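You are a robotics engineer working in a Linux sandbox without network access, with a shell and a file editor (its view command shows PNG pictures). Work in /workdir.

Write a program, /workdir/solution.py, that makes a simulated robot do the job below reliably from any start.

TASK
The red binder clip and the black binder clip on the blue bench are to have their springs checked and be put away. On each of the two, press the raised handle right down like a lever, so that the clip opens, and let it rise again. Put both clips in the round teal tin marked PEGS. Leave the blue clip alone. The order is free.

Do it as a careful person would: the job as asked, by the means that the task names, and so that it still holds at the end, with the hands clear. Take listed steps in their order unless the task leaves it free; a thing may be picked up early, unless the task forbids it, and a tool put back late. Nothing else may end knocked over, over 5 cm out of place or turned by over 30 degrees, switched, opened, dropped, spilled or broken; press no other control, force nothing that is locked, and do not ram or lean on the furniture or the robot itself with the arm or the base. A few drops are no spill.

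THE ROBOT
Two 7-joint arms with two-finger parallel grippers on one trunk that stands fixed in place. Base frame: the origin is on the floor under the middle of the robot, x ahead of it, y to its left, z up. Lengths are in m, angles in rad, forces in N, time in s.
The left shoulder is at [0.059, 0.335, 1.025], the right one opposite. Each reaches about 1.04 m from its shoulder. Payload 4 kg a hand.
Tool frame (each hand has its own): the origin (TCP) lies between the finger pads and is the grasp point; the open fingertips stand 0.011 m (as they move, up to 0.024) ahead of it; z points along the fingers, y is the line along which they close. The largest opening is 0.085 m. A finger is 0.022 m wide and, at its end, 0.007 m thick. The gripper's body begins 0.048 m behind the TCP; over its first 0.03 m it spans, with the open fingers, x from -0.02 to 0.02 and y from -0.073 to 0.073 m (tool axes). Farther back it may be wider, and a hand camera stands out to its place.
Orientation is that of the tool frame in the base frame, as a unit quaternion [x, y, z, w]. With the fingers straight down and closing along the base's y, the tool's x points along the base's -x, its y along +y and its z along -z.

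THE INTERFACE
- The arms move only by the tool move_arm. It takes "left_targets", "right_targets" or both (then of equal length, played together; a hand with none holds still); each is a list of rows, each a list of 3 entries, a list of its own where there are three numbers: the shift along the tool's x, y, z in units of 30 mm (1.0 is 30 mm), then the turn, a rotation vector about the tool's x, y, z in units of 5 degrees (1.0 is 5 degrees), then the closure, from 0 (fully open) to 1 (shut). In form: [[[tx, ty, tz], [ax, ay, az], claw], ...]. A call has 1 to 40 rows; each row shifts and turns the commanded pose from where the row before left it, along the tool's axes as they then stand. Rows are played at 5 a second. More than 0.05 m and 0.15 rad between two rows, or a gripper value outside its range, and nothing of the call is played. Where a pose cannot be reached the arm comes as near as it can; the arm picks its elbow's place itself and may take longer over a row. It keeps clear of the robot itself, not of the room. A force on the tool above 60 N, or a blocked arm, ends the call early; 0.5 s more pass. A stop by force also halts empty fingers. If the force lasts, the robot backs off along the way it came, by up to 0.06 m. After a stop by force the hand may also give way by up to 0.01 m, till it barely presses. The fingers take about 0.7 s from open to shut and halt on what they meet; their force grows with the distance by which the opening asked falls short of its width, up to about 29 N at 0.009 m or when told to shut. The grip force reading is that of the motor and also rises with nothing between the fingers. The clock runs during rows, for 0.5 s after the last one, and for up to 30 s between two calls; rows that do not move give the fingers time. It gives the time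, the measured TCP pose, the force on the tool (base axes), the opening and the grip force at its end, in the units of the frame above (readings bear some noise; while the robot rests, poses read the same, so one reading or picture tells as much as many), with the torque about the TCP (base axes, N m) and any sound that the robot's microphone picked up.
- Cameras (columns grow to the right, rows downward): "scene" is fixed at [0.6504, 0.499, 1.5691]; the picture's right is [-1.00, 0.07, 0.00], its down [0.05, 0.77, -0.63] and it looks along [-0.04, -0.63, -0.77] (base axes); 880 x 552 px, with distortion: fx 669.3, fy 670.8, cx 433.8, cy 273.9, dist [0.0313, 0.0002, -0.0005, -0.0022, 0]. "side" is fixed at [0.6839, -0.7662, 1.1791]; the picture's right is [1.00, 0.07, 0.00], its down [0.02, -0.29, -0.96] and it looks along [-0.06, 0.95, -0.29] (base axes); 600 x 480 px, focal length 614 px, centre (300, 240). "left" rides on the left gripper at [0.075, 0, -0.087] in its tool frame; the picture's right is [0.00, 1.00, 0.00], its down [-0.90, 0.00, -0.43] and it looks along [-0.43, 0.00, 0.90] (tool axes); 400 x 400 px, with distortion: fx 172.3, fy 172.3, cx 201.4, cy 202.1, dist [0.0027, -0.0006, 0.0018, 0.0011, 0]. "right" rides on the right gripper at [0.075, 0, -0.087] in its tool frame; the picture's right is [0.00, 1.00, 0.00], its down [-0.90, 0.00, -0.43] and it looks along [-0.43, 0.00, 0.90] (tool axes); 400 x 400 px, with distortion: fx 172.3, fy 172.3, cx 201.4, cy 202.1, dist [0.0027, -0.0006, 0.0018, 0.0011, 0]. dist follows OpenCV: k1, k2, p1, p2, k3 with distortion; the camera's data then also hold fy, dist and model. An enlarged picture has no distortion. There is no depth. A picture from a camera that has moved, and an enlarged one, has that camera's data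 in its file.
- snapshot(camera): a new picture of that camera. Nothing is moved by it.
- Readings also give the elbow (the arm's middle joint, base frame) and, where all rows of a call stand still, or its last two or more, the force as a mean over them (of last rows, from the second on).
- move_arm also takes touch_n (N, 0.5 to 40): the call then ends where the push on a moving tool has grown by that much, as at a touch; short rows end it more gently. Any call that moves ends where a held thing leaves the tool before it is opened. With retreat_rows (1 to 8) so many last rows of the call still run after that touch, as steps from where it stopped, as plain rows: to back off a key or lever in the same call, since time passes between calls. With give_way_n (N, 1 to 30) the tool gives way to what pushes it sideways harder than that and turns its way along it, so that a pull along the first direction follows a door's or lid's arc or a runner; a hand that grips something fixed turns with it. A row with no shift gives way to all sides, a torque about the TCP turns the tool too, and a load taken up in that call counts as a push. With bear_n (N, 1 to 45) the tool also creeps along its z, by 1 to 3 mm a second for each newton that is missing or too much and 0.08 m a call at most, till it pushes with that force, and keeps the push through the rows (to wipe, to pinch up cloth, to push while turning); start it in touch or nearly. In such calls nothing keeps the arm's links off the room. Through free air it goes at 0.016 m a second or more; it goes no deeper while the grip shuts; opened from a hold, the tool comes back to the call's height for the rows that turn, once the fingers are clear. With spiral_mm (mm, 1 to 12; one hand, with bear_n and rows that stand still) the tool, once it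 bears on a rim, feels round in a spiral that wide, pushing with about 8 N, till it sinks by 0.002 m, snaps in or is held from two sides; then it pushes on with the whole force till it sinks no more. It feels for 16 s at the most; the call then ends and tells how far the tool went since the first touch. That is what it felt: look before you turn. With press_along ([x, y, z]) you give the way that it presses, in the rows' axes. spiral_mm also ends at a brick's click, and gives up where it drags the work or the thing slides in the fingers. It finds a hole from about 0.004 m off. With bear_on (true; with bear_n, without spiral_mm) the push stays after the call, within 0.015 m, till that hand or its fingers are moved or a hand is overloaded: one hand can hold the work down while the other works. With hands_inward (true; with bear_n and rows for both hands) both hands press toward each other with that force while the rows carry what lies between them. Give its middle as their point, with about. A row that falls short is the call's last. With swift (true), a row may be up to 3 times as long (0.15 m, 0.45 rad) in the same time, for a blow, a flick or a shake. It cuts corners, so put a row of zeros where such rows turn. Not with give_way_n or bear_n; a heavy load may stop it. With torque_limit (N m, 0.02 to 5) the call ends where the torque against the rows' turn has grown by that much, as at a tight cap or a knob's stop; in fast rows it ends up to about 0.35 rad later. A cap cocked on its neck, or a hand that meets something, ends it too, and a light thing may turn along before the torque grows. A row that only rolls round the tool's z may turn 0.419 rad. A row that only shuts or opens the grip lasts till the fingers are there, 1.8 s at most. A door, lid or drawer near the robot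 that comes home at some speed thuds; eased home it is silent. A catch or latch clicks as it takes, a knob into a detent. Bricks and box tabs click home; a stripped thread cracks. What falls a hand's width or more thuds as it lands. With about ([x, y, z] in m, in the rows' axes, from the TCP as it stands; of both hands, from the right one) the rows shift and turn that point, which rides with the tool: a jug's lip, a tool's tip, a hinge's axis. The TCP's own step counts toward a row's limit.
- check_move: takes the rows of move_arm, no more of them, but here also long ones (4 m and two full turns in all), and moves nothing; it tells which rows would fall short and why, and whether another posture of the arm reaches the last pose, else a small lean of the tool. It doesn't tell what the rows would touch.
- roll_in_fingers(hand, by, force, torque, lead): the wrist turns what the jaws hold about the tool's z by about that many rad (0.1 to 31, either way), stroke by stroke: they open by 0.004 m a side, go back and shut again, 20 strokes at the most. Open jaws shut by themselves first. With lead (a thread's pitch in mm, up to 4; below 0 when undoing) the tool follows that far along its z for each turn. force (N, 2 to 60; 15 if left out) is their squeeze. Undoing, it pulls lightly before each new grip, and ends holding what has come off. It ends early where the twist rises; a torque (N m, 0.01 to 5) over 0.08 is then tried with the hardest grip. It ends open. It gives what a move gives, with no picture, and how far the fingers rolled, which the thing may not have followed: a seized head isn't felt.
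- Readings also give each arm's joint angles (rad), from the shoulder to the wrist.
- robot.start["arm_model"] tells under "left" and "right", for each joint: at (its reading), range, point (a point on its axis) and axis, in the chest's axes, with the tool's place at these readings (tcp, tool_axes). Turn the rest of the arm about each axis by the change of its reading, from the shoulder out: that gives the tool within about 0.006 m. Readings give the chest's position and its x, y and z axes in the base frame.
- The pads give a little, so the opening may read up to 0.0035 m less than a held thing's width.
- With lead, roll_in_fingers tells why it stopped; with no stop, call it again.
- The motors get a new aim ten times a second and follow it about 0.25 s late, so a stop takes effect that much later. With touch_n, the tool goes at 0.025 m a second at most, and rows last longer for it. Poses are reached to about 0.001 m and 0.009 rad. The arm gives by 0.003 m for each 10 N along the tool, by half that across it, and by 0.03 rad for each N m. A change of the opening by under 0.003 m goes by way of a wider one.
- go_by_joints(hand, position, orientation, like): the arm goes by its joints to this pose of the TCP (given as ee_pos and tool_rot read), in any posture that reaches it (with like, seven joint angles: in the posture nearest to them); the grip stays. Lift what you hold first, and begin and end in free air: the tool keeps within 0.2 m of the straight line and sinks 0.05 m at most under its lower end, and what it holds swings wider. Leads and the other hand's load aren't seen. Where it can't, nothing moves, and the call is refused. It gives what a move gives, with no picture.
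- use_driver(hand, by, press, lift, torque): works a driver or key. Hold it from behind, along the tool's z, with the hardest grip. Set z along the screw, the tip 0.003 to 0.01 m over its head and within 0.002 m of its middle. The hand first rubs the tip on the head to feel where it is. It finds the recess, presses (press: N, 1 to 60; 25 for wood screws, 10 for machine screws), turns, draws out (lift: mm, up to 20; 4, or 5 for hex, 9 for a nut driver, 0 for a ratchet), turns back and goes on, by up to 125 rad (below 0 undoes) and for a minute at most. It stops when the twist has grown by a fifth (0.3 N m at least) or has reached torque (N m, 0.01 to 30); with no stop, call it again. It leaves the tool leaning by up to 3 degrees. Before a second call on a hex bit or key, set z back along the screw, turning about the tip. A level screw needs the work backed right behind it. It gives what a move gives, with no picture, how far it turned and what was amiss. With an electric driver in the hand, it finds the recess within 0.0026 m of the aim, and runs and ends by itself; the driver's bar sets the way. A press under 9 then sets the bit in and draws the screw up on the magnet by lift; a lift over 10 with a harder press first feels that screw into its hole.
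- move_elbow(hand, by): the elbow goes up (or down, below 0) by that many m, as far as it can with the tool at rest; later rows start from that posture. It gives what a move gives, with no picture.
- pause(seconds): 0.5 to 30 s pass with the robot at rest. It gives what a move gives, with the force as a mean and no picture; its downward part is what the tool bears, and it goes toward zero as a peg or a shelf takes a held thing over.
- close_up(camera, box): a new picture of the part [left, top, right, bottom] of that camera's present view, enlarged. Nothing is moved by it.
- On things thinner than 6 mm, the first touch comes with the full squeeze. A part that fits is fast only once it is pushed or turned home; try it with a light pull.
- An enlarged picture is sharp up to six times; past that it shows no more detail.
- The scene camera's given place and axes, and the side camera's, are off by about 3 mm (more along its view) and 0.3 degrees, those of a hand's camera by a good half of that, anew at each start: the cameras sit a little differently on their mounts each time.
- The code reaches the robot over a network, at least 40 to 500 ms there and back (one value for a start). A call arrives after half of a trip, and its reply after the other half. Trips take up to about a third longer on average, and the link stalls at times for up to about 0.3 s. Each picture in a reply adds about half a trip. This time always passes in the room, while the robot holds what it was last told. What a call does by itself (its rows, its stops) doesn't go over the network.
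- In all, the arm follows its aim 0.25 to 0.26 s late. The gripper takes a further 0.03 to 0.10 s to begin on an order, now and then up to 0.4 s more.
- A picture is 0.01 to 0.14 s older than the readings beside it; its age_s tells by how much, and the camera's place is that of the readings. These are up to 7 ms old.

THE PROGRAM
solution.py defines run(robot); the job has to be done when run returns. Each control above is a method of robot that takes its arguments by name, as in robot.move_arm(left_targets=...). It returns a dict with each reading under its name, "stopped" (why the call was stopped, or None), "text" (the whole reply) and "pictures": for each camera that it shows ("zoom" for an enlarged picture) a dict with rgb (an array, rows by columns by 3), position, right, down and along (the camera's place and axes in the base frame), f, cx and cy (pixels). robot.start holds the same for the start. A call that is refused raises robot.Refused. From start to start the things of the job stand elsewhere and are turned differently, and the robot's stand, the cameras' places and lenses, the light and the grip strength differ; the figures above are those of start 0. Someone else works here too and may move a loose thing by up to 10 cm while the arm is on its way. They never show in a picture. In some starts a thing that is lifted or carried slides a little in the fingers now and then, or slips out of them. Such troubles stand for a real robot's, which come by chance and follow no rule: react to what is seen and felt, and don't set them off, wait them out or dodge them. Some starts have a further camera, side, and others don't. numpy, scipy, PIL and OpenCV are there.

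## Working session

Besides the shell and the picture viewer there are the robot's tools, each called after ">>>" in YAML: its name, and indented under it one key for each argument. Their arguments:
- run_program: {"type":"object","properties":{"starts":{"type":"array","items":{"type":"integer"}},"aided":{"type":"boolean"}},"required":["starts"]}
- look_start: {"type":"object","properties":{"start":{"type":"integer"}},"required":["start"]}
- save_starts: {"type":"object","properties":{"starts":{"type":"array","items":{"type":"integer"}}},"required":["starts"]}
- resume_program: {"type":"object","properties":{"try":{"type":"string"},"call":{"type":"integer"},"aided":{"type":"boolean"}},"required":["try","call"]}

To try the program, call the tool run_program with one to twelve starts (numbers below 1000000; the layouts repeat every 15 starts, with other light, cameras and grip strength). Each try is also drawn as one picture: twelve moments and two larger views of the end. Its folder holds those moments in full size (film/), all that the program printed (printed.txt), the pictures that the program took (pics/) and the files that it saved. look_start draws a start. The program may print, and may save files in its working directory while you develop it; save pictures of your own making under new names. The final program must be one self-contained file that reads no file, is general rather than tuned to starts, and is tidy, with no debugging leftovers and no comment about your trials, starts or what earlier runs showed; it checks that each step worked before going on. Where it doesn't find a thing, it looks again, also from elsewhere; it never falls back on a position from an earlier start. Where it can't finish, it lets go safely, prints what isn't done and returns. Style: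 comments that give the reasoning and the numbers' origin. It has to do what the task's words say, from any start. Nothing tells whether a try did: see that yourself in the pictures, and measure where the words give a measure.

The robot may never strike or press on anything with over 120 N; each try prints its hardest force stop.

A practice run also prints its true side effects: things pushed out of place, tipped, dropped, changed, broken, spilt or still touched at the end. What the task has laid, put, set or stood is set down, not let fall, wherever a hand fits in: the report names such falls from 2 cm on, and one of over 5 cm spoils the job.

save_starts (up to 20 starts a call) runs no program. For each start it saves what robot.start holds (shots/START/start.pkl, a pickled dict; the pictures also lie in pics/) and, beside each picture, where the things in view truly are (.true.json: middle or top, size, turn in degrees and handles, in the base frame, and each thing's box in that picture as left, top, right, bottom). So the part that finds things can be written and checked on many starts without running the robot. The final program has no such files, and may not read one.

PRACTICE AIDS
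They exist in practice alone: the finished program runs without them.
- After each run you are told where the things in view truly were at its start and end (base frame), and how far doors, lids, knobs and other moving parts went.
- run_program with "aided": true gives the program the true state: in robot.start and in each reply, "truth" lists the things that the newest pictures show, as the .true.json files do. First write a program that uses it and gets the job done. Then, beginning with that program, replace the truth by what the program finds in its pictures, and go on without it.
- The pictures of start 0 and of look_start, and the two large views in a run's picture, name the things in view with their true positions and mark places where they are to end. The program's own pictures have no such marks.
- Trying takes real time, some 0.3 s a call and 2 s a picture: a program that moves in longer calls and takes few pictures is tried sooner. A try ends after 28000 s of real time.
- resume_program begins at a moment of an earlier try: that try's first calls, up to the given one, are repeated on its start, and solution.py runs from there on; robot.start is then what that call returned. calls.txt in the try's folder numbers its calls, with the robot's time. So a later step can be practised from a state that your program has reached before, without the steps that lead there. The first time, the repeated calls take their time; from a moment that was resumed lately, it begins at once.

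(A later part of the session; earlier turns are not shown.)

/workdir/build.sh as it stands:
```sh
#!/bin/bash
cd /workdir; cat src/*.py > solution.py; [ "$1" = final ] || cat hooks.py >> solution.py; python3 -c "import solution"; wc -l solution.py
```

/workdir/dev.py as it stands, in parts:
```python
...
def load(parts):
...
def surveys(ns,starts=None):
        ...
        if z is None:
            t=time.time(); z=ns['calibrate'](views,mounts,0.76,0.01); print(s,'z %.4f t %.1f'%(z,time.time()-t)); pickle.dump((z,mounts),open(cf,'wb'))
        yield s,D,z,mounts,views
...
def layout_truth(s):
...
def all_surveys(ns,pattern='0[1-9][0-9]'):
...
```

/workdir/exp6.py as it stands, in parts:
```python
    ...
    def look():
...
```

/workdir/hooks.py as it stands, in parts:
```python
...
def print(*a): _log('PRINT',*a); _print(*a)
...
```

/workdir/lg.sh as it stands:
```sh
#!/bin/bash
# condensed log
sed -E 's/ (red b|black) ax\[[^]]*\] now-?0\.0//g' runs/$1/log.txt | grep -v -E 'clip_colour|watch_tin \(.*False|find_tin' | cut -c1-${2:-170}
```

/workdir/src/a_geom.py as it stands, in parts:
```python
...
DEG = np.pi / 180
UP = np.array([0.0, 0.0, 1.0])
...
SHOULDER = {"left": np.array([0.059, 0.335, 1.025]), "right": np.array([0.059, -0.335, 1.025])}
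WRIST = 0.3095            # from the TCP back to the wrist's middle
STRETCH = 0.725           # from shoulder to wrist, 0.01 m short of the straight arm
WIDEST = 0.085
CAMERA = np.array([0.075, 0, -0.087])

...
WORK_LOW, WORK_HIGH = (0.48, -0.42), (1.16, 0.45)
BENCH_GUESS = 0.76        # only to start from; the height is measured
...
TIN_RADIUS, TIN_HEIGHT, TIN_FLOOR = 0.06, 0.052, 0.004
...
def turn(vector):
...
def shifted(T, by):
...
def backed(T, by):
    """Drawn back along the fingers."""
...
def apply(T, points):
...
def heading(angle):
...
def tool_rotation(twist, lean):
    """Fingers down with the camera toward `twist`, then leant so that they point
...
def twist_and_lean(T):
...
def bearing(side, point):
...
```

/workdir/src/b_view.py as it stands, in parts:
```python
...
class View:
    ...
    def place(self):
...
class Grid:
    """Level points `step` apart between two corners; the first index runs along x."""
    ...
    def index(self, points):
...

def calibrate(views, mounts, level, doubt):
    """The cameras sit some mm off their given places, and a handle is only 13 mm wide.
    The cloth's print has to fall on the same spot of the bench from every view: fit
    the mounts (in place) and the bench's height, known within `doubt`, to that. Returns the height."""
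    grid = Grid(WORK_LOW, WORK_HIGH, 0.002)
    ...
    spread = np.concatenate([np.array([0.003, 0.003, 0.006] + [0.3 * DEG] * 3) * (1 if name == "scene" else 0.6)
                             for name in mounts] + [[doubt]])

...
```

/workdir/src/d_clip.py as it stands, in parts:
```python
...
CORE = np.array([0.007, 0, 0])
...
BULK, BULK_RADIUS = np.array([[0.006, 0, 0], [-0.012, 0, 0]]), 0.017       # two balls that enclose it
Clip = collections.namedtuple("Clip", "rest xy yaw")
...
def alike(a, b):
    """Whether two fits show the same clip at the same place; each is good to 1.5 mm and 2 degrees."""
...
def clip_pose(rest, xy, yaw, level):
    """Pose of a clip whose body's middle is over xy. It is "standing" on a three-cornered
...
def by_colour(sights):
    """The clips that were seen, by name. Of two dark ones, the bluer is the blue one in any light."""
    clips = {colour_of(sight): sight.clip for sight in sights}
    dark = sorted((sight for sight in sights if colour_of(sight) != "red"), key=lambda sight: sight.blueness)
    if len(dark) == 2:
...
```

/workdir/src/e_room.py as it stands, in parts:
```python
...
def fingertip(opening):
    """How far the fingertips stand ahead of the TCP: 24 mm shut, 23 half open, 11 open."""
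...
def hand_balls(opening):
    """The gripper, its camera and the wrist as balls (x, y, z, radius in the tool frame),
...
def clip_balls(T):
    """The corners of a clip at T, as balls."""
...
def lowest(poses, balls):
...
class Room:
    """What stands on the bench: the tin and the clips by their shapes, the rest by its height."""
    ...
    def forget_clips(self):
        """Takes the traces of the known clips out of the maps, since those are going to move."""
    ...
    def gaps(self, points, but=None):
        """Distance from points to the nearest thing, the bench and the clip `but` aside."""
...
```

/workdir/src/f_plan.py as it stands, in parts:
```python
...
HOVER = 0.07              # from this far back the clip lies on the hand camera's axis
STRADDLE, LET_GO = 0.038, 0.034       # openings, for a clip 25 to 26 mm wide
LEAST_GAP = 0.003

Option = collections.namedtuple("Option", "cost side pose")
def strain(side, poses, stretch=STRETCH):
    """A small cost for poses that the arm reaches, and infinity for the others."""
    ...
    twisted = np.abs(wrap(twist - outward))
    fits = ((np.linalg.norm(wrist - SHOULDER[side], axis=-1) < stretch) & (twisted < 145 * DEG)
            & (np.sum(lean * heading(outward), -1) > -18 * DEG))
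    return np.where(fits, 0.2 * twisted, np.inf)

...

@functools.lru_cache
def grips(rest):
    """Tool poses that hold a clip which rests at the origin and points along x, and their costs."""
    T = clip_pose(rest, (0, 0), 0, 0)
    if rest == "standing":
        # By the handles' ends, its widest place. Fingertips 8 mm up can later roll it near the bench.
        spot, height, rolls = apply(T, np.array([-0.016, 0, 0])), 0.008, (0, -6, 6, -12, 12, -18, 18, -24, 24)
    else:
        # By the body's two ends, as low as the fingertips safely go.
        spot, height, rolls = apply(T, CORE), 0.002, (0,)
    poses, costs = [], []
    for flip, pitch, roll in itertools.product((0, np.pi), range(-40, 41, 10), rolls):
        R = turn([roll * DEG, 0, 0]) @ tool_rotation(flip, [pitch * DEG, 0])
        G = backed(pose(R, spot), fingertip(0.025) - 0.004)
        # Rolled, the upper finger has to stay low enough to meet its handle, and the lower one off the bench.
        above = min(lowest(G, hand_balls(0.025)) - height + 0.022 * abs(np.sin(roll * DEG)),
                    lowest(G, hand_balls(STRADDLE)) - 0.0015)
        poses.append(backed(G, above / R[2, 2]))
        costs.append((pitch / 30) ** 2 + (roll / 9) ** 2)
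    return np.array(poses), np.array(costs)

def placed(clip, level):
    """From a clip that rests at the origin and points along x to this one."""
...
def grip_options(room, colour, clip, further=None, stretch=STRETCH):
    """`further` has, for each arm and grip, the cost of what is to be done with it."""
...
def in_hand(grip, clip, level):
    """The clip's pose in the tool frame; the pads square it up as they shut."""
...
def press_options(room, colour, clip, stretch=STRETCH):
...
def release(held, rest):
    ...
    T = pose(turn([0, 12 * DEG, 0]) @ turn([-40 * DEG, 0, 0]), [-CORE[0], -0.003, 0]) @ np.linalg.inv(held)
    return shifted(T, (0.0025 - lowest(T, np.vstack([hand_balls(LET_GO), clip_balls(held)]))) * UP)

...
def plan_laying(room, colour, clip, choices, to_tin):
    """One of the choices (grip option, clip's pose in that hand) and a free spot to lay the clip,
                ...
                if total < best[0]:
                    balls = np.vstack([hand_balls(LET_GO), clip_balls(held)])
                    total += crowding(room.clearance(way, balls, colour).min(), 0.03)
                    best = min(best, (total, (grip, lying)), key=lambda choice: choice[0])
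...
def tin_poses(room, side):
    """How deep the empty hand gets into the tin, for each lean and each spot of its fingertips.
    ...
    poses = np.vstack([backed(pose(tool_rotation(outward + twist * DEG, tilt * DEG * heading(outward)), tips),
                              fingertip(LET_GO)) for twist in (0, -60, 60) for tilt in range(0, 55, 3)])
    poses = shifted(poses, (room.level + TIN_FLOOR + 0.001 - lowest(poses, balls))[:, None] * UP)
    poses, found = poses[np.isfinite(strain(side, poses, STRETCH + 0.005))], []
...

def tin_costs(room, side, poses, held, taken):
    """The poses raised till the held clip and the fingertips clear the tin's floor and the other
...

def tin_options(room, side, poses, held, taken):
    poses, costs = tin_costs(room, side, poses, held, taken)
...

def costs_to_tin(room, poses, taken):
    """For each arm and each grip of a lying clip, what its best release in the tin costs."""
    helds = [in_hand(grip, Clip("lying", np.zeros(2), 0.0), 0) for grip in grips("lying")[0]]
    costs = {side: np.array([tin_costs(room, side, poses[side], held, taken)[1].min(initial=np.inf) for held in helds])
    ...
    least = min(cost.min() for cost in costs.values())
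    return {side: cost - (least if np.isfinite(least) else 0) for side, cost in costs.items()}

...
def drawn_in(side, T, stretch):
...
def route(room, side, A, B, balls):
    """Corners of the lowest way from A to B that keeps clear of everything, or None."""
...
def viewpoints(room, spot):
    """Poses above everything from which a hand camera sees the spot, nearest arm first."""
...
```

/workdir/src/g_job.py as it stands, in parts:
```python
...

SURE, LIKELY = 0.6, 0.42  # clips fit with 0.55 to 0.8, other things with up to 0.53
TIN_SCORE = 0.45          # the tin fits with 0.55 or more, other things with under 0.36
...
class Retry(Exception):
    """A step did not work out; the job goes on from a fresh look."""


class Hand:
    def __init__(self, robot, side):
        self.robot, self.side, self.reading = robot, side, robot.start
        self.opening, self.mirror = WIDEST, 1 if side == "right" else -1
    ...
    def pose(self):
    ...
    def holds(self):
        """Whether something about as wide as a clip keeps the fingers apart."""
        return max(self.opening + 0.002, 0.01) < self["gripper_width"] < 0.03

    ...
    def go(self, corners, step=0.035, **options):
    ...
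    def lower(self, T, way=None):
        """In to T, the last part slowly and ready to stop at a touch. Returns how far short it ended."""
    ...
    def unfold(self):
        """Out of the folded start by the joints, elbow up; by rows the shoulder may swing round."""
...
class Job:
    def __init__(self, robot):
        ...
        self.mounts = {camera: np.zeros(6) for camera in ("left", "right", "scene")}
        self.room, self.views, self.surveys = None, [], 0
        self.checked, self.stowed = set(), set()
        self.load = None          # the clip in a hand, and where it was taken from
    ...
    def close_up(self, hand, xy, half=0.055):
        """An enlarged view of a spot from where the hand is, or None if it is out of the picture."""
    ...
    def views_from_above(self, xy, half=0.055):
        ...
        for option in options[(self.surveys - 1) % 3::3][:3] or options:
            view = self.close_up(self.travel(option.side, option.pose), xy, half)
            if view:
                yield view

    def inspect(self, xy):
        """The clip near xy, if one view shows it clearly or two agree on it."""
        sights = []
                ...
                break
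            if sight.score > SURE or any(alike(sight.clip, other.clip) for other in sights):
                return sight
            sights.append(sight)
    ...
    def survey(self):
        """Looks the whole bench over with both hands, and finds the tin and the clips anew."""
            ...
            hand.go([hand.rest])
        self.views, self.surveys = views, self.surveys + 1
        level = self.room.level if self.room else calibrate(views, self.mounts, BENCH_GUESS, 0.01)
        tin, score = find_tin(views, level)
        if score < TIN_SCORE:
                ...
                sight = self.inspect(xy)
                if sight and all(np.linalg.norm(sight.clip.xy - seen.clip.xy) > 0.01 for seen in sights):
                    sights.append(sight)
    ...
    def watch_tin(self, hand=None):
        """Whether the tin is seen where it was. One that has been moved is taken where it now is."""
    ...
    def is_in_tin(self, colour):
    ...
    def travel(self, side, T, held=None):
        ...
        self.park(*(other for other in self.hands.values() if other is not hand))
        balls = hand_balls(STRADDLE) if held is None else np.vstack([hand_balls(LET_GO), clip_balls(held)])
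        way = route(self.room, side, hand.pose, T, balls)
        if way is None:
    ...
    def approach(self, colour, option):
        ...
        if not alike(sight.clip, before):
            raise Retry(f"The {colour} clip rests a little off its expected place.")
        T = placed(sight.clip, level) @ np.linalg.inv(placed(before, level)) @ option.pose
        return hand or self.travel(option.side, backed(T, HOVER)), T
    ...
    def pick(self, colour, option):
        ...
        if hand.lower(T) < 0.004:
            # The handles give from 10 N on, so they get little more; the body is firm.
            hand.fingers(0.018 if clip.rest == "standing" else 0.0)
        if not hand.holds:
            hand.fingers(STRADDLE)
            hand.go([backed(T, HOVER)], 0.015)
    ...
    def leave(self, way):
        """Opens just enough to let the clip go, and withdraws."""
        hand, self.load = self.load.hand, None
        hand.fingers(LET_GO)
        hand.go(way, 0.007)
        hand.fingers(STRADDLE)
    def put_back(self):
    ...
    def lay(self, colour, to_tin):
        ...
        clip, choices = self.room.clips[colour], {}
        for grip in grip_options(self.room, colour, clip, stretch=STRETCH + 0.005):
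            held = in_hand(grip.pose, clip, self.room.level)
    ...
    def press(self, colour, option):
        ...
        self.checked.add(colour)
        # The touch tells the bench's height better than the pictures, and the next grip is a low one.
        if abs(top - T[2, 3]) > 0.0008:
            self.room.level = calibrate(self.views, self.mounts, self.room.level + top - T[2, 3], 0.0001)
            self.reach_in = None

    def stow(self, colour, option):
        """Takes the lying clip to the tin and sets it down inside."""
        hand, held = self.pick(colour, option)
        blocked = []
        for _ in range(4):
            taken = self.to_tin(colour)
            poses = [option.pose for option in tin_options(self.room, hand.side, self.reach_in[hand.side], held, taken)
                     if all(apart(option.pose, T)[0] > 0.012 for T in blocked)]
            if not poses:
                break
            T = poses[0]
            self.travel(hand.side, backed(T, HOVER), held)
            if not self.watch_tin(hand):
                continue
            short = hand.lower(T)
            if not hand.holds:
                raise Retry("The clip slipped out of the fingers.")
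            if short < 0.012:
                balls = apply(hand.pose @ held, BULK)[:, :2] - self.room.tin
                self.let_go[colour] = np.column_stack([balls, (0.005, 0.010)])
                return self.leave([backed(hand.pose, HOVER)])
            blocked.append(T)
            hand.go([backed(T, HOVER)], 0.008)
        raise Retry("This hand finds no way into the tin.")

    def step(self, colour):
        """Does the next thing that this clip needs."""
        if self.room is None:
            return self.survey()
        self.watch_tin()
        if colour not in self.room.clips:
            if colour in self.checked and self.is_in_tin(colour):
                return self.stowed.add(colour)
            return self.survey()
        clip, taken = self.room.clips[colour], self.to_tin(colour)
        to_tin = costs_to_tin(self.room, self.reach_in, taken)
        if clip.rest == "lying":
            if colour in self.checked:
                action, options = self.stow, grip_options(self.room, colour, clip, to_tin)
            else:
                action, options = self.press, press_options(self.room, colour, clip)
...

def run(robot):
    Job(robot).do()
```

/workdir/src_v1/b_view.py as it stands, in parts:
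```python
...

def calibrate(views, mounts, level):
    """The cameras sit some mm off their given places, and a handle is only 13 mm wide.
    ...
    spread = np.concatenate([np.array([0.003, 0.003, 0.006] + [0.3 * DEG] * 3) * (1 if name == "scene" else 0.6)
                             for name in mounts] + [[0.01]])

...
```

```bash
cd /workdir && cp -r src src_v2 && python3 - <<'EOF'
import re
p='src/f_plan.py'; s=open(p).read()
s=s.replace('''STRADDLE, LET_GO = 0.038, 0.034       # openings, for a clip 25 to 26 mm wide
''','''# A clip is taken by its handles' ends: a standing one across both, a lying one across the raised one.
WIDTH = {"standing": 0.023, "lying": 0.017}
STRADDLE = 0.038
LET_GO = {"standing": 0.034, "lying": 0.024}
PITCHES, ROLLS = range(-40, 41, 10), (0, -6, 6, -12, 12, -18, 18, -24, 24)
''')
a=s.index('@functools.lru_cache\ndef grips'); b=s.index('def placed')
s=s[:a]+'''@functools.lru_cache
def grips(rest):
    """Tool poses that hold a clip which rests at the origin and points along x, and their costs."""
    T, width = clip_pose(rest, (0, 0), 0, 0), WIDTH[rest]
    spot = apply(T, np.array([-0.016, 0, 0] if rest == "standing" else [-0.018, -0.0115, 0]))
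    poses, costs = [], []
    for flip, pitch, roll in itertools.product((0, np.pi), PITCHES, ROLLS):
        R = turn([roll * DEG, 0, 0]) @ tool_rotation(flip, [pitch * DEG, 0])
        # The pads reach 7 mm past a raised handle, and down to 8 mm over the bench at a standing clip.
        G = backed(pose(R, spot), fingertip(width) - 0.007)
        spare = lowest(G, hand_balls(width)) - 0.008 if rest == "standing" else 0
        # Rolled, the upper finger has to go deeper to meet its side, but the lower one to stay off the bench.
        spare += width * abs(np.sin(roll * DEG)) * (1 if rest == "standing" else 0.5)
        poses.append(backed(G, min(spare, lowest(G, hand_balls(STRADDLE)) - 0.0015) / R[2, 2]))
        costs.append((pitch / 30) ** 2 + (roll / 9) ** 2)
    return np.array(poses), np.array(costs)


'''+s[b:]
s=s.replace("np.vstack([hand_balls(LET_GO), clip_balls(held)]))) * UP)","np.vstack([hand_balls(LET_GO[rest]), clip_balls(held)]))) * UP)")
s=s.replace("balls = np.vstack([hand_balls(LET_GO), clip_balls(held)])\n                    total","balls = np.vstack([hand_balls(LET_GO[clip.rest]), clip_balls(held)])\n                    total")
s=s.replace("hand_balls(LET_GO)",'hand_balls(LET_GO["lying"])').replace("fingertip(LET_GO)",'fingertip(LET_GO["lying"])')
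s=s.replace("TIN_FLOOR + 0.001 - lowest","TIN_FLOOR + 0.004 - lowest")
s=s.replace('''for grip in grips("lying")[0]]''','''for grip in grips("lying")[0][::len(ROLLS)]]''')
s=s.replace("return {side: cost - (least if np.isfinite(least) else 0) for side, cost in costs.items()}","return {side: np.repeat(cost - (least if np.isfinite(least) else 0), len(ROLLS)) for side, cost in costs.items()}")
open(p,'w').write(s)
EOF
cat > t_rooms.py <<'EOF'
from dev import *
import pickle
ns=load('abcdef'); out={}
for name,s,z,mounts,views in all_surveys(ns):
    if s%15 in out: continue
    tin,sc=ns['find_tin'](views,z); r=ns['Room'](views,z,tin)
    t=layout_truth(s); r.clips={c:ns['Clip']('standing',*t[c]) for c in ('red','black','blue')}; r.forget_clips()
    d=dict(r.__dict__); d.pop('grid'); d.pop('clips'); out[s%15]=d; print(name,z,sc,flush=True)
pickle.dump(out,open('rooms.pkl','wb'))
EOF
time python3 t_rooms.py
```

```text
010_start15 0.7611725204936198 0.85584986
010_start18 0.759109997478559 0.78887635
010_start22 0.7622123557185494 0.8835183
010_start23 0.7605237856500097 0.8081756
010_start25 0.7633428441408843 0.8185031
010_start26 0.759884715830333 0.8482941
010_start27 0.7588577136222244 0.8676785
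010_start29 0.7594340043603813 0.8384714
012_start16 0.7604262320734382 0.8458329
014_start32 0.7605898060556209 0.84654564
014_start34 0.7618631741275371 0.8652962
014_start35 0.7601580168997325 0.84991163
014_start36 0.758570785449766 0.82961166
014_start39 0.7600796515190034 0.8466972
014_start43 0.7594632028306181 0.8442111
real	2m26.874s
user	2m23.219s
sys	0m15.230s
```

```bash
cd /workdir && cat > t_plan.py <<'EOF'
from dev import *
import pickle
ns=load('abcdef'); globals().update(ns)
ROOMS=pickle.load(open('rooms.pkl','rb'))
def room_of(k):
    r=Room.__new__(Room); r.__dict__.update({a:(b.copy() if hasattr(b,'copy') else b) for a,b in ROOMS[k].items()}); r.grid=Grid(WORK_LOW,WORK_HIGH,0.004)
    t=layout_truth(k); r.clips={c:Clip('standing',*t[c]) for c in ('red','black','blue')}
    return r
def desc(T):
    tw,le=twist_and_lean(T); return '[%.3f %.3f %.3f tw%.0f ln%.0f]'%(*T[:3,3],tw/DEG,np.linalg.norm(le)/DEG)
def sim(r,rng=None,verbose=True):
    reach={s:tin_poses(r,s) for s in SHOULDER}; taken=[]; out=[]
    for colour in ('black','red'):
        t0=time.time()
        to_tin=costs_to_tin(r,reach,taken); clip=r.clips[colour]; choices={}
        for grip in grip_options(r,colour,clip,stretch=STRETCH+0.005):
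            held=in_hand(grip.pose,clip,r.level); choices.setdefault((grip.side,*np.round(held[:3,0],1)),(grip,held))
        plan=choices and plan_laying(r,colour,clip,list(choices.values())[:8],to_tin)
        if not plan: out.append('%s NO LAY (%d)'%(colour,len(choices))); continue
        lying=plan[1]
        if rng is not None: lying=Clip('lying',lying.xy+rng.normal(0,0.004,2),lying.yaw+rng.normal(0,8*DEG))
        r.clips[colour]=lying
        if not press_options(r,colour,lying): out.append(colour+' NO PRESS')
        o=grip_options(r,colour,lying,to_tin)
        if not o: out.append(colour+' NO GRIP'); continue
        held=in_hand(o[0].pose,lying,r.level); del r.clips[colour]
        q=tin_options(r,o[0].side,reach[o[0].side],held,taken)
        if not q: out.append(colour+' NO TIN'); continue
        C=q[0].pose@held
        fall=apply(C,CORE)[2]-r.level-TIN_FLOOR-0.0052
        way=route(r,o[0].side,backed(o[0].pose,0.02),backed(q[0].pose,HOVER),np.vstack([hand_balls(0.024),clip_balls(held)]))
        balls=apply(C,BULK)[:,:2]-r.tin; taken=np.column_stack([balls,(0.005,0.010)])
        out.append('%s %s grip c%.1f ln%.0f tin ln%.0f fall %.0f low %.0f tilt %.0f%s %.1fs'%(colour[0],o[0].side[0],o[0].cost,np.linalg.norm(twist_and_lean(o[0].pose)[1])/DEG,np.linalg.norm(twist_and_lean(q[0].pose)[1])/DEG,1000*fall,1000*(lowest(q[0].pose,clip_balls(held))-r.level-TIN_FLOOR),np.arcsin(C[2,0])/DEG,'' if way else ' NO WAY',time.time()-t0))
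    return out
if __name__=='__main__':
    for k in range(15): print(k,np.round(ROOMS[k]['tin'],2),' | '.join(sim(room_of(k),np.random.default_rng(k))),flush=True)
EOF
python3 t_plan.py
```

```text
0 [ 0.84 -0.04] b r grip c1.1 ln0 tin ln27 fall 4 low 0 tilt -42 0.5s | r l grip c0.8 ln10 tin ln30 fall 8 low 5 tilt -35 0.4s
1 [0.91 0.06] b l grip c1.6 ln20 tin ln39 fall 3 low 0 tilt -34 7.5s | r l grip c0.6 ln10 tin ln36 fall 17 low 12 tilt -41 0.3s
2 [ 0.65 -0.11] b r grip c0.1 ln0 tin ln0 fall -0 low 0 tilt -15 0.4s | r l grip c0.4 ln0 tin ln12 fall 2 low 0 tilt -27 0.6s
3 [0.98 0.1 ] b l grip c0.5 ln20 tin ln51 fall 5 low 0 tilt -46 0.3s | r l grip c0.3 ln0 tin ln42 fall 7 low 1 tilt -57 0.2s
4 [ 0.85 -0.02] b r grip c0.7 ln20 tin ln24 fall 1 low 0 tilt -11 0.4s | r l grip c1.0 ln0 tin ln27 fall 20 low 16 tilt -42 0.5s
5 [ 0.86 -0.07] b r grip c0.6 ln20 tin ln21 fall -0 low 0 tilt -14 0.4s | r l grip c1.1 ln0 tin ln33 fall 23 low 18 tilt -48 1.6s
6 [ 0.83 -0.02] b r grip c0.5 ln20 tin ln21 fall -0 low 0 tilt -14 0.4s | r l grip c0.8 ln0 tin ln24 fall 11 low 7 tilt -39 0.6s
7 [0.72 0.08] b l grip c0.1 ln0 tin ln0 fall -0 low 0 tilt -15 0.6s | r l grip c0.3 ln0 tin ln0 fall -0 low 0 tilt -15 1.0s
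8 [ 0.85 -0.04] b r grip c0.6 ln20 tin ln24 fall 1 low 0 tilt -11 0.6s | r l grip c0.9 ln0 tin ln30 fall 20 low 15 tilt -45 0.7s
9 [ 0.87 -0.04] b r grip c0.9 ln20 tin ln27 fall 3 low 0 tilt -8 0.3s | r r grip c1.1 ln20 tin ln33 fall 21 low 20 tilt -28 1.7s
10 [0.92 0.1 ] b l grip c1.3 ln30 tin ln33 fall 1 low 0 tilt -12 2.6s | r l grip c0.3 ln0 tin ln33 fall 18 low 13 tilt -48 0.5s
11 [0.82 0.02] b r grip c0.5 ln20 tin ln21 fall -0 low 0 tilt -14 0.3s | r l grip c0.5 ln0 tin ln18 fall 10 low 7 tilt -33 0.8s
12 [ 0.95 -0.04] b r grip c0.8 ln0 tin ln45 fall 7 low 0 tilt -60 0.2s | r l grip c0.9 ln0 tin ln48 fall 12 low 5 tilt -63 2.2s
13 [ 0.85 -0.14] b r grip c0.5 ln20 tin ln18 fall -0 low 0 tilt -17 0.3s | r r grip c0.4 ln10 tin ln33 fall 20 low 16 tilt -38 0.6s
14 [ 0.95 -0.03] b r grip c1.3 ln10 tin ln48 fall 8 low 0 tilt -73 0.3s | r r grip c0.9 ln10 tin ln39 fall 7 low 0 tilt -64 0.2s
```

```bash
cd /workdir && cat > t_tin2.py <<'EOF'
from t_plan import *
import sys
def make(R,AIM,PULL,LAT,CEN):
    def tin_costs(room, side, poses, held, taken):
        middle, fingers = np.append(room.tin, room.level + TIN_FLOOR), hand_balls(LET_GO["lying"])
        balls = np.vstack([clip_balls(held), fingers[fingers[:, 2] > 0.01]])
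        points = balls[:, :3] @ poses[:, :3, :3].swapaxes(1, 2) + poses[:, None, :3, 3] - middle
        floor = np.zeros(points.shape[:2])
        for ball in taken:
            inside = R ** 2 - np.square(points[..., :2] - ball[:2]).sum(-1)
            floor = np.maximum(floor, (inside > 0) * (ball[2] + np.sqrt(inside.clip(0))))
        poses = shifted(poses, (floor + balls[:, 3] - points[..., 2]).max(-1).clip(0)[:, None] * UP)
        core = poses[:, :3, :3] @ apply(held, CORE) + poses[:, :3, 3] - middle
        c2 = poses[:, :3, :3] @ apply(held, np.array([CEN,0,0])) + poses[:, :3, 3] - middle
        aim, pull = (np.zeros(2), 10) if len(taken) else (AIM * heading(bearing(side, room.tin)+LAT*DEG), PULL)
        costs = 200 * core[:, 2] + pull * np.linalg.norm(c2[:, :2] - aim, axis=1) + 2 * (1 + poses[:, 2, 2])
        fits = (np.linalg.norm(points[..., :2], axis=-1).max(-1) < TIN_RADIUS - 0.007) & (core[:, 2] < 0.045)
        return poses, np.where(fits, costs, np.inf)
    ns['tin_costs']=tin_costs
rooms={k:room_of(k) for k in range(15)}
reach={k:{s:tin_poses(r,s) for s in SHOULDER} for k,r in rooms.items()}
G=grips('lying')[0][::len(ROLLS)]; GC=grips('lying')[1][::len(ROLLS)]
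helds=[in_hand(g,Clip('lying',np.zeros(2),0.),0) for g in G]
def trial(*a):
    make(*a); res=[]
    for k,r in rooms.items():
        taken=[]; f=[]
        for n in range(2):
            best=(np.inf,)
            for side in SHOULDER:
                if not len(reach[k][side]): continue
                for h,c in zip(helds,GC):
                    P,C=ns['tin_costs'](r,side,reach[k][side],h,taken); i=C.argmin()
                    if C[i]+c<best[0]: best=(C[i]+c,P[i]@h)
            C=best[1]; f.append(round(1000*(apply(C,CORE)[2]-r.level-TIN_FLOOR-0.0052)))
            taken=np.column_stack([apply(C,BULK)[:,:2]-r.tin,(0.005,0.010)])
        res.append(f)
    res=np.array(res); print(a,res[:,0].tolist(),res[:,1].tolist(),flush=True)
for a in [(0.019,0.028,80,0,0.007),(0.015,0.028,80,0,0.007),(0.015,0.03,150,0,0),(0.015,0.035,150,0,-0.005),(0.015,0.03,150,45,0),(0.015,0.03,150,70,0),(0.015,0.03,150,90,0),(0.017,0.035,150,45,0),(0.017,0.035,300,0,-0.005)]: trial(*a)
EOF
python3 t_tin2.py
```

```text
(0.019, 0.028, 80, 0, 0.007) [0, 1, 0, 7, 1, 0, 0, 0, 1, 3, 1, 0, 7, 0, 7] [1, 4, 0, 5, 1, 1, 1, 0, 1, 3, 4, 0, 5, 0, 5]
(0.015, 0.028, 80, 0, 0.007) [0, 1, 0, 7, 1, 0, 0, 0, 1, 3, 1, 0, 7, 0, 7] [1, 3, 0, 5, 0, 1, 1, 0, 1, 2, 3, 0, 5, 0, 5]
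(0.015, 0.03, 150, 0, 0) [1, 5, 0, 7, 3, 1, 0, 0, 1, 4, 5, 0, 7, 0, 7] [1, 3, 0, 5, 1, 0, 1, 0, 0, 2, 1, 0, 5, 0, 5]
(0.015, 0.035, 150, 0, -0.005) [4, 5, 3, 5, 5, 4, 4, 3, 5, 4, 5, 4, 5, 4, 5] [0, 3, 0, 5, 0, 0, 1, 0, 1, 2, 1, 0, 5, 0, 5]
(0.015, 0.03, 150, 45, 0) [6, 6, 0, 7, 5, 6, 6, 0, 5, 5, 6, 5, 7, 5, 7] [1, 3, 0, 5, 1, 1, 1, 0, 1, 2, 3, 0, 5, 0, 5]
(0.015, 0.03, 150, 70, 0) [4, 6, 0, 10, 5, 4, 3, 0, 4, 8, 6, 3, 10, 3, 10] [1, 3, 0, 5, 1, 1, 1, 0, 1, 2, 1, 0, 5, 0, 5]
(0.015, 0.03, 150, 90, 0) [3, 5, 0, 10, 4, 3, 3, 0, 4, 4, 5, 4, 10, 4, 10] [1, 3, 0, 7, 1, 1, 1, 0, 1, 2, 3, 0, 5, 0, 5]
(0.017, 0.035, 150, 45, 0) [4, 5, 1, 7, 5, 4, 4, 1, 5, 5, 5, 3, 7, 3, 7] [1, 3, 0, 5, 1, 1, 1, 0, 1, 2, 1, 0, 5, 0, 5]
(0.017, 0.035, 300, 0, -0.005) [4, 5, 4, 5, 5, 4, 4, 4, 5, 5, 5, 4, 5, 4, 5] [0, 3, 0, 5, 0, 0, 1, 0, 1, 2, 1, 0, 5, 0, 5]
```

```bash
cd /workdir && python3 - <<'EOF'
p='src/f_plan.py'; s=open(p).read()
a=s.index('def tin_options'); b=s.index('def costs_to_tin')
s=s[:a]+s[b:]
s=s.replace("    return poses, np.where(fits, costs, np.inf)\n","    return poses, np.where(fits, costs + strain(side, poses, STRETCH + 0.005), np.inf)\n")
open(p,'w').write(s)
s=open('t_plan.py').read()
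s=s.replace("q=tin_options(r,o[0].side,reach[o[0].side],held,taken)","P,C=tin_costs(r,o[0].side,reach[o[0].side],held,taken); q=[Option(C[i],o[0].side,P[i]) for i in np.argsort(C)[:1] if np.isfinite(C[i])]")
s=s.replace("backed(q[0].pose,HOVER)","drawn_in(o[0].side,shifted(q[0].pose,HOVER*UP),STRETCH+0.005)")
open('t_plan.py','w').write(s)
EOF
python3 t_plan.py
```

```text
0 [ 0.84 -0.04] b r grip c1.1 ln0 tin ln27 fall 4 low 0 tilt -42 0.6s | r l grip c0.9 ln10 tin ln24 fall 2 low 0 tilt -29 0.5s
1 [0.91 0.06] b l grip c1.7 ln20 tin ln42 fall 3 low 0 tilt -37 7.9s | r l grip c0.6 ln10 tin ln30 fall 3 low -0 tilt -35 0.3s
2 [ 0.65 -0.11] b r grip c0.1 ln0 tin ln0 fall -0 low 0 tilt -15 0.4s | r l grip c0.6 ln0 tin ln9 fall 1 low 0 tilt -24 0.9s
3 [0.98 0.1 ] b l grip c0.5 ln20 tin ln54 fall 5 low 0 tilt -49 0.3s | r l grip c0.4 ln10 tin ln42 fall 5 low 0 tilt -47 0.2s
4 [ 0.85 -0.02] b r grip c0.7 ln20 tin ln24 fall 1 low 0 tilt -11 0.4s | r l grip c1.0 ln0 tin ln24 fall 4 low 0 tilt -39 0.4s
5 [ 0.86 -0.07] b r grip c0.7 ln20 tin ln24 fall 1 low 0 tilt -11 0.3s | r l grip c1.1 ln0 tin ln27 fall 4 low 0 tilt -42 1.3s
6 [ 0.83 -0.02] b r grip c0.5 ln20 tin ln21 fall -0 low 0 tilt -14 0.3s | r l grip c0.8 ln0 tin ln21 fall 3 low 0 tilt -36 0.4s
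7 [0.72 0.08] b l grip c0.1 ln0 tin ln0 fall -0 low 0 tilt -15 0.4s | r l grip c0.3 ln0 tin ln0 fall -0 low 0 tilt -15 0.7s
8 [ 0.85 -0.04] b r grip c0.6 ln20 tin ln24 fall 1 low 0 tilt -11 0.3s | r l grip c0.9 ln0 tin ln24 fall 4 low 0 tilt -39 0.4s
9 [ 0.87 -0.04] b r grip c0.9 ln20 tin ln27 fall 3 low 0 tilt -8 0.2s | r r grip c1.1 ln20 tin ln30 fall 6 low 5 tilt -25 1.3s
10 [0.92 0.1 ] b l grip c1.3 ln30 tin ln33 fall 1 low 0 tilt -12 2.4s | r l grip c0.3 ln0 tin ln27 fall 4 low 0 tilt -42 0.4s
11 [0.82 0.02] b r grip c0.5 ln20 tin ln21 fall -0 low 0 tilt -14 0.3s | r l grip c0.5 ln0 tin ln18 fall 3 low 0 tilt -33 0.8s
12 [ 0.95 -0.04] b r grip c0.8 ln0 tin ln48 fall 7 low 0 tilt -63 0.2s | r l grip c1.0 ln0 tin ln48 fall 7 low 0 tilt -63 1.7s
13 [ 0.85 -0.14] b r grip c0.5 ln20 tin ln18 fall -0 low 0 tilt -17 0.2s | r r grip c0.4 ln10 tin ln15 fall 0 low 0 tilt -20 0.5s
14 [ 0.95 -0.03] b r grip c1.3 ln10 tin ln51 fall 8 low 0 tilt -76 0.2s | r l grip c0.8 ln10 tin ln48 fall 6 low 0 tilt -53 0.2s
```

```bash
cd /workdir && ./lg.sh 014_start33 300 | sed -n '129,135p;195,201p'; grep -c . runs/014_start33/calls.txt; cat > t_x.py <<'EOF'
from t_plan import *
r=room_of(3)
for o in viewpoints(r,np.array([0.585,0.349])): print(o.side,round(o.cost,2),desc(o.pose),np.round(np.linalg.norm(backed(o.pose,WRIST)[:3,3]-SHOULDER[o.side]),3))
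EOF
python3 t_x.py; grep -l -i 'short\|reach' runs/014_start33/*.txt; sed -n '196,215p' runs/014_start33/calls.txt
```

```text
>> survey ()
     #192 zoom  clip[0.952, 0.115, 0.768] y127 t90 tin[0.982, 0.103] clip[1.012, 0.096, 0.768] y168 t90 clip[0.654, -0.001, 0.772] y-90 t0
   fit_clip () = (0.6727 standing(0.6483,-0.0066,-90) -0.2316 0.1981) 0.8s
     #194 zoom  clip[0.952, 0.115, 0.768] y127 t90 tin[0.982, 0.103] clip[1.012, 0.096, 0.768] y168 t90
   fit_clip () = (0.4553 standing(0.5847,0.3494,-167) -0.0367 0.0545) 0.8s
PRINT The hand was held up on its way.
     #200 zoom  clip[0.952, 0.115, 0.768] y127 t90 tin[0.982, 0.103] clip[1.012, 0.096, 0.768] y168 t90 clip[0.654, -0.001, 0.772] y-90 t0
>> survey ()
     #383 zoom  clip[0.952, 0.115, 0.768] y127 t90 tin[0.982, 0.103] clip[1.012, 0.096, 0.768] y168 t90 clip[0.654, -0.001, 0.772] y-90 t0
   fit_clip () = (0.6788 standing(0.6476,-0.0063,-92) -0.2043 0.1973) 0.8s
     #385 zoom  clip[0.952, 0.115, 0.768] y127 t90 tin[0.982, 0.103] clip[1.012, 0.096, 0.768] y168 t90
   fit_clip () = (0.4635 standing(0.5851,0.3495,-167) -0.0373 0.0526) 0.9s
PRINT The hand was held up on its way.
     #391 zoom  clip[0.952, 0.115, 0.768] y127 t90 tin[0.982, 0.103] clip[1.012, 0.096, 0.768] y168 t90 clip[0.654, -0.001, 0.772] y-90 t0
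1173
left 2.93 [0.388 0.320 1.026 tw-58 ln40] 0.272
right 3.33 [0.525 0.271 1.003 tw52 ln25] 0.685
right 3.53 [0.529 0.256 1.018 tw-8 ln25] 0.681
right 3.53 [0.509 0.271 1.018 tw112 ln25] 0.681
right 3.7 [0.480 0.213 1.003 tw52 ln40] 0.537
right 3.9 [0.483 0.178 1.026 tw-8 ln40] 0.524
right 3.9 [0.445 0.207 1.026 tw112 ln40] 0.524
right 4.08 [0.419 0.133 1.003 tw52 ln55] 0.372
right 4.25 [0.347 0.113 1.033 tw112 ln55] 0.337
right 4.25 [0.419 0.058 1.033 tw-8 ln55] 0.337
196 429.2 s move_arm
197 429.8 s snapshot
198 433.9 s move_arm
199 438.2 s move_arm
200 438.6 s close_up
201 440.1 s move_arm
202 443.2 s move_arm
203 443.5 s close_up
204 446.6 s move_arm
205 450.6 s move_arm
206 451.0 s close_up
207 454.4 s move_arm
208 454.7 s snapshot
209 458.0 s move_arm
210 458.3 s snapshot
211 461.4 s move_arm
212 461.7 s snapshot
213 464.0 s move_arm
214 464.4 s snapshot
215 466.4 s move_arm
```

```bash
cd /workdir && python3 - <<'EOF'
p='src/a_geom.py'; s=open(p).read()
s=s.replace("STRETCH = 0.725           # from shoulder to wrist, 0.01 m short of the straight arm\n","STRETCH = 0.725           # from shoulder to wrist, 0.01 m short of the straight arm\nFOLDED = 0.45             # nearer than this the arm gets in its own way\n")
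open(p,'w').write(s)
p='src/f_plan.py'; s=open(p).read()
s=s.replace('''    fits = ((np.linalg.norm(wrist - SHOULDER[side], axis=-1) < stretch) & (twisted < 145 * DEG)
            & (np.sum(lean * heading(outward), -1) > -18 * DEG))
''','''    arm = np.linalg.norm(wrist - SHOULDER[side], axis=-1)
    fits = (FOLDED < arm) & (arm < stretch) & (twisted < 145 * DEG) & (np.sum(lean * heading(outward), -1) > -18 * DEG)
''')
s=s.replace("poses = shifted(poses, (floor + balls[:, 3] - points[..., 2])","poses = shifted(poses, (floor + 0.0015 + balls[:, 3] - points[..., 2])")
s=s.replace("+ 2 * (1 + poses[:, 2, 2])","+ 4 * (1 + poses[:, 2, 2])")
open(p,'w').write(s)
p='src/b_view.py'; s=open(p).read()
s=s.replace('''def calibrate(views, mounts, level, doubt):''','''def calibrate(views, mounts, level):''').replace("the mounts (in place) and the bench's height, known within `doubt`, to that. Returns the height.","the mounts (in place) and the bench's height, about `level`, to that. Returns the height.").replace("+ [[doubt]])","+ [[0.01]])")
open(p,'w').write(s)
s=open('dev.py').read().replace(",0.76,0.01)",",0.76)"); open('dev.py','w').write(s)
EOF
cat > t_rand.py <<'EOF'
from t_plan import *
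import sys
rng=np.random.default_rng(int(sys.argv[1])); rest=sys.argv[2]; N=int(sys.argv[3]); bad=0
for n in range(N):
    k=n%15; r=room_of(k)
    for c in ('black','red'): del r.clips[c]
    for c in ('black','red'):
        while True:
            xy=rng.uniform((0.62,-0.22),(0.93,0.25))
            if r.gaps(np.append(xy,r.level+0.005)[None])[0]>0.035 and np.linalg.norm(xy-r.tin)>0.095: break
        r.clips[c]=Clip(rest,xy,rng.uniform(-np.pi,np.pi))
    cl=dict(r.clips); out=sim(r,rng)
    if any('NO' in o for o in out): bad+=1; print(k,np.round(r.tin,2),[(c,np.round(cl[c].xy,2).tolist(),round(cl[c].yaw/DEG)) for c in ('black','red')],[o for o in out if 'NO' in o],flush=True)
print('bad',bad,'of',N)
EOF
(python3 t_rand.py 1 standing 90 > /tmp/a.txt &  python3 t_rand.py 2 lying 90 > /tmp/b.txt; wait); cat /tmp/a.txt /tmp/b.txt
```

```text
Still running in the background as job /tmp/bash_jobs.1000/73df64aeadc9 (pid 4062).
```

```bash
cd /workdir && python3 - <<'EOF'
p='src/g_job.py'; s=open(p).read()
def rep(a,b):
    global s
    assert s.count(a)==1,(a,s.count(a)); s=s.replace(a,b)
rep('''    """A step did not work out; the job goes on from a fresh look."""
''','''    """A step did not work out; the job goes on from a fresh look."""


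class Replan(Exception):
    """A clip rests a little off the place that the step was planned for."""
''')
rep('max(self.opening + 0.002, 0.01) <','max(self.opening + 0.002, 0.006) <')
rep("self.room, self.views, self.surveys = None, [], 0\n","self.room, self.surveys, self.troubles = None, 0, 0\n")
rep('''            view = self.close_up(self.travel(option.side, option.pose), xy, half)
            if view:
''','''            try:
                view = self.close_up(self.travel(option.side, option.pose), xy, half)
            except Retry:
                continue
            if view:
''')
rep('''            if sight.score > SURE or any(alike(sight.clip, other.clip) for other in sights):
''','''            if sight.score > SURE or any(alike(sight.clip, other.clip) and sight.score + other.score > 2 * FAIR
                                         for other in sights):
''')
rep("SURE, LIKELY = 0.6, 0.42  # clips","SURE, FAIR, LIKELY = 0.6, 0.52, 0.42      # clips")
rep('''        self.views, self.surveys = views, self.surveys + 1
        level = self.room.level if self.room else calibrate(views, self.mounts, BENCH_GUESS, 0.01)
''','''        self.surveys += 1
        level = calibrate(views, self.mounts, BENCH_GUESS)
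''')
rep("> 0.01 for seen in sights","> 0.018 for seen in sights")
rep('''        balls = hand_balls(STRADDLE) if held is None else np.vstack([hand_balls(LET_GO), clip_balls(held)])
''','''        balls = hand_balls(STRADDLE) if held is None else np.vstack([hand_balls(hand["gripper_width"]), clip_balls(held)])
''')
rep('''            raise Retry(f"The {colour} clip rests a little off its expected place.")
''','''            raise Replan
''')
rep('''            # The handles give from 10 N on, so they get little more; the body is firm.
            hand.fingers(0.018 if clip.rest == "standing" else 0.0)
        if not hand.holds:
''','''            # Two handles give from 10 N on, so they get little more; one alone is firm.
            hand.fingers(0.018 if clip.rest == "standing" else 0.0)
        if not hand.holds or abs(hand["gripper_width"] - WIDTH[clip.rest]) > 0.004:
''')
rep('''        hand, self.load = self.load.hand, None
        hand.fingers(LET_GO)
''','''        (_, hand, _, clip), self.load = self.load, None
        hand.fingers(LET_GO[clip.rest])
''')
rep("for grip in grip_options(self.room, colour, clip, stretch=STRETCH + 0.005):","for grip in self.in_turn(grip_options(self.room, colour, clip, stretch=STRETCH + 0.005)):")
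rep('''        # The touch tells the bench's height better than the pictures, and the next grip is a low one.
        if abs(top - T[2, 3]) > 0.0008:
            self.room.level = calibrate(self.views, self.mounts, self.room.level + top - T[2, 3], 0.0001)
            self.reach_in = None
''','')
a=s.index('    def stow('); b=s.index('def run(robot)')
s=s[:a]+'''    def stow(self, colour, option):
        """Takes the lying clip to the tin and sets it down inside, going straight down and up."""
        hand, held = self.pick(colour, option)
        blocked = []
        for _ in range(4):
            taken = self.to_tin(colour)
            poses, costs = tin_costs(self.room, hand.side, self.reach_in[hand.side], held, taken)
            for T in blocked:
                costs[np.linalg.norm(poses[:, :2, 3] - T[:2, 3], axis=1) < 0.012] = np.inf
            if not np.isfinite(costs).any():
                break
            T = poses[costs.argmin()]
            above = drawn_in(hand.side, shifted(T, HOVER * UP), STRETCH + 0.005)
            self.travel(hand.side, above, held)
            if not self.watch_tin(hand):
                continue
            short = hand.lower(T, -UP)
            if not hand.holds:
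                raise Retry("The clip slipped out of the fingers.")
            if short < 0.012:
                balls = apply(hand.pose @ held, BULK)[:, :2] - self.room.tin
                self.let_go[colour] = np.column_stack([balls, (0.005, 0.010)])
                return self.leave([above])
            blocked.append(T)
            hand.go([above], 0.008)
        raise Retry("This hand finds no way into the tin.")

    def in_turn(self, options):
        """The options from the best on, or after trouble from one of the next best."""
        return options[self.troubles % min(len(options), 6):] if options else []

    def step(self, colour):
        """Does the next thing that a clip on the bench needs."""
        clip, taken = self.room.clips[colour], self.to_tin(colour)
        to_tin = costs_to_tin(self.room, self.reach_in, taken)
        if clip.rest == "lying":
            if colour in self.checked:
                action, options = self.stow, grip_options(self.room, colour, clip, to_tin)
            else:
                action, options = self.press, press_options(self.room, colour, clip)
            if options:
                return action(colour, self.in_turn(options)[0])
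        return self.lay(colour, to_tin)

    def finish(self, colour):
        """Works on one clip till it is seen in the tin. That takes six rounds when all goes
        well; trouble may add more, and up to three surveys."""
        limit, searched = self.surveys + 3, False
        for _ in range(20):
            try:
                if self.room:
                    self.watch_tin()
                if self.room and colour in self.room.clips:
                    searched = False
                    self.step(colour)
                # A clip that got lost on its way is first looked for on the bench.
                elif (colour in self.let_go or searched and colour in self.checked) and self.is_in_tin(colour):
                    return self.stowed.add(colour)
                elif self.surveys < limit:
                    self.survey()
                    searched = True
                else:
                    break
            except Replan:
                continue
            except (Retry, self.robot.Refused) as trouble:
                print(trouble)
                self.troubles += 1
                if self.load:
                    self.put_back()
                if self.room and self.troubles % 2 == 0:
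                    # Repeated trouble may come from a wrong map, so the clip is to be found anew.
                    self.room.clips.pop(colour, None)

    def do(self):
        for hand in self.hands.values():
            hand.unfold()
        # A clip that could not be finished gets a second turn after the other.
        for colour in ("black", "red") * 2:
            if colour not in self.stowed:
                self.finish(colour)
        self.park(*self.hands.values())
        for colour in ("black", "red"):
            print(f"The {colour} clip: spring {'checked' if colour in self.checked else 'NOT checked'}, "
                  f"{'in the tin' if colour in self.stowed else 'NOT seen in the tin'}.")


'''+s[b:]
open(p,'w').write(s)
p='src/d_clip.py'; s=open(p).read()
rep("for sight in sights}\n","for sight in sorted(sights, key=lambda sight: sight.score)}\n")
open(p,'w').write(s)
EOF
cat /tmp/a.txt /tmp/b.txt
```

```text
11 [0.82 0.02] [('black', [0.92, -0.09], 89), ('red', [0.71, 0.25], -86)] ['black NO LAY (0)']
12 [ 0.95 -0.04] [('black', [0.82, -0.05], 94), ('red', [0.63, -0.01], -46)] ['red NO LAY (0)']
0 [ 0.84 -0.04] [('black', [0.71, -0.16], -163), ('red', [0.92, 0.23], 107)] ['red NO LAY (0)']
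1 [0.91 0.06] [('black', [0.92, -0.1], 77), ('red', [0.84, 0.12], 110)] ['red NO LAY (0)']
2 [ 0.65 -0.11] [('black', [0.9, 0.21], 145), ('red', [0.75, -0.1], -173)] ['black NO LAY (0)']
6 [ 0.83 -0.02] [('black', [0.81, 0.12], -133), ('red', [0.92, 0.25], -165)] ['red NO LAY (0)']
7 [0.72 0.08] [('black', [0.84, 0.1], 79), ('red', [0.65, 0.21], 92)] ['black NO LAY (0)']
1 [0.91 0.06] [('black', [0.89, 0.17], 156), ('red', [0.76, 0.12], -25)] ['black NO LAY (0)']
9 [ 0.87 -0.04] [('black', [0.75, 0.12], 97), ('red', [0.88, 0.24], 122)] ['red NO LAY (0)']
4 [ 0.85 -0.02] [('black', [0.65, -0.09], 164), ('red', [0.86, 0.17], -76)] ['red NO LAY (0)']
4 [ 0.85 -0.02] [('black', [0.78, 0.05], 38), ('red', [0.89, 0.2], 176)] ['red NO LAY (0)']
9 [ 0.87 -0.04] [('black', [0.78, 0.15], 68), ('red', [0.84, 0.19], -141)] ['red NO LAY (0)']
bad 12 of 90
10 [0.92 0.1 ] [('black', [0.68, -0.1], -12), ('red', [0.92, 0.22], -92)] ['red NO LAY (0)']
0 [ 0.84 -0.04] [('black', [0.73, 0.1], 84), ('red', [0.9, 0.23], -119)] ['red NO LAY (0)']
1 [0.91 0.06] [('black', [0.93, 0.23], 176), ('red', [0.7, 0.06], -23)] ['black NO LAY (0)']
7 [0.72 0.08] [('black', [0.82, 0.04], -68), ('red', [0.77, 0.23], 100)] ['black NO LAY (0)']
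11 [0.82 0.02] [('black', [0.89, 0.21], -88), ('red', [0.67, 0.2], -107)] ['black NO LAY (0)']
14 [ 0.95 -0.03] [('black', [0.64, -0.06], 88), ('red', [0.82, 0.19], -22)] ['red NO LAY (0)']
1 [0.91 0.06] [('black', [0.85, 0.17], 117), ('red', [0.63, 0.08], -171)] ['black NO LAY (0)']
2 [ 0.65 -0.11] [('black', [0.76, 0.18], -117), ('red', [0.87, 0.25], -167)] ['red NO LAY (0)']
4 [ 0.85 -0.02] [('black', [0.87, -0.2], -174), ('red', [0.9, 0.2], -116)] ['red NO LAY (0)']
10 [0.92 0.1 ] [('black', [0.67, -0.12], -179), ('red', [0.91, -0.14], 120)] ['red NO LAY (0)']
13 [ 0.85 -0.14] [('black', [0.83, 0.14], -78), ('red', [0.86, 0.09], -55)] ['black NO LAY (0)']
6 [ 0.83 -0.02] [('black', [0.65, -0.15], 23), ('red', [0.93, -0.08], -109)] ['red NO LAY (0)']
8 [ 0.85 -0.04] [('black', [0.71, 0.06], 10), ('red', [0.91, 0.22], -65)] ['red NO LAY (0)']
12 [ 0.95 -0.04] [('black', [0.92, 0.13], 179), ('red', [0.85, -0.07], 108)] ['black NO LAY (0)']
0 [ 0.84 -0.04] [('black', [0.89, 0.23], 142), ('red', [0.62, -0.14], 6)] ['black NO LAY (0)']
5 [ 0.86 -0.07] [('black', [0.75, -0.09], -8), ('red', [0.93, 0.21], -102)] ['red NO LAY (0)']
13 [ 0.85 -0.14] [('black', [0.84, 0.15], -56), ('red', [0.8, -0.03], 92)] ['black NO LAY (0)']
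2 [ 0.65 -0.11] [('black', [0.7, 0.19], 3), ('red', [0.63, 0.22], 175)] ['red NO LAY (0)']
4 [ 0.85 -0.02] [('black', [0.87, 0.2], -73), ('red', [0.91, -0.13], -45)] ['black NO LAY (0)']
5 [ 0.86 -0.07] [('black', [0.86, 0.08], 23), ('red', [0.9, 0.12], 80)] ['red NO LAY (0)']
10 [0.92 0.1 ] [('black', [0.85, 0.17], -27), ('red', [0.65, 0.19], -73)] ['black NO LAY (0)']
11 [0.82 0.02] [('black', [0.91, 0.12], 78), ('red', [0.69, 0.23], -140)] ['black NO LAY (0)']
bad 22 of 90
```

```bash
cd /workdir && ./build.sh && python3 -m pyflakes solution.py 2>/dev/null | head
```

```text
1356 solution.py
```

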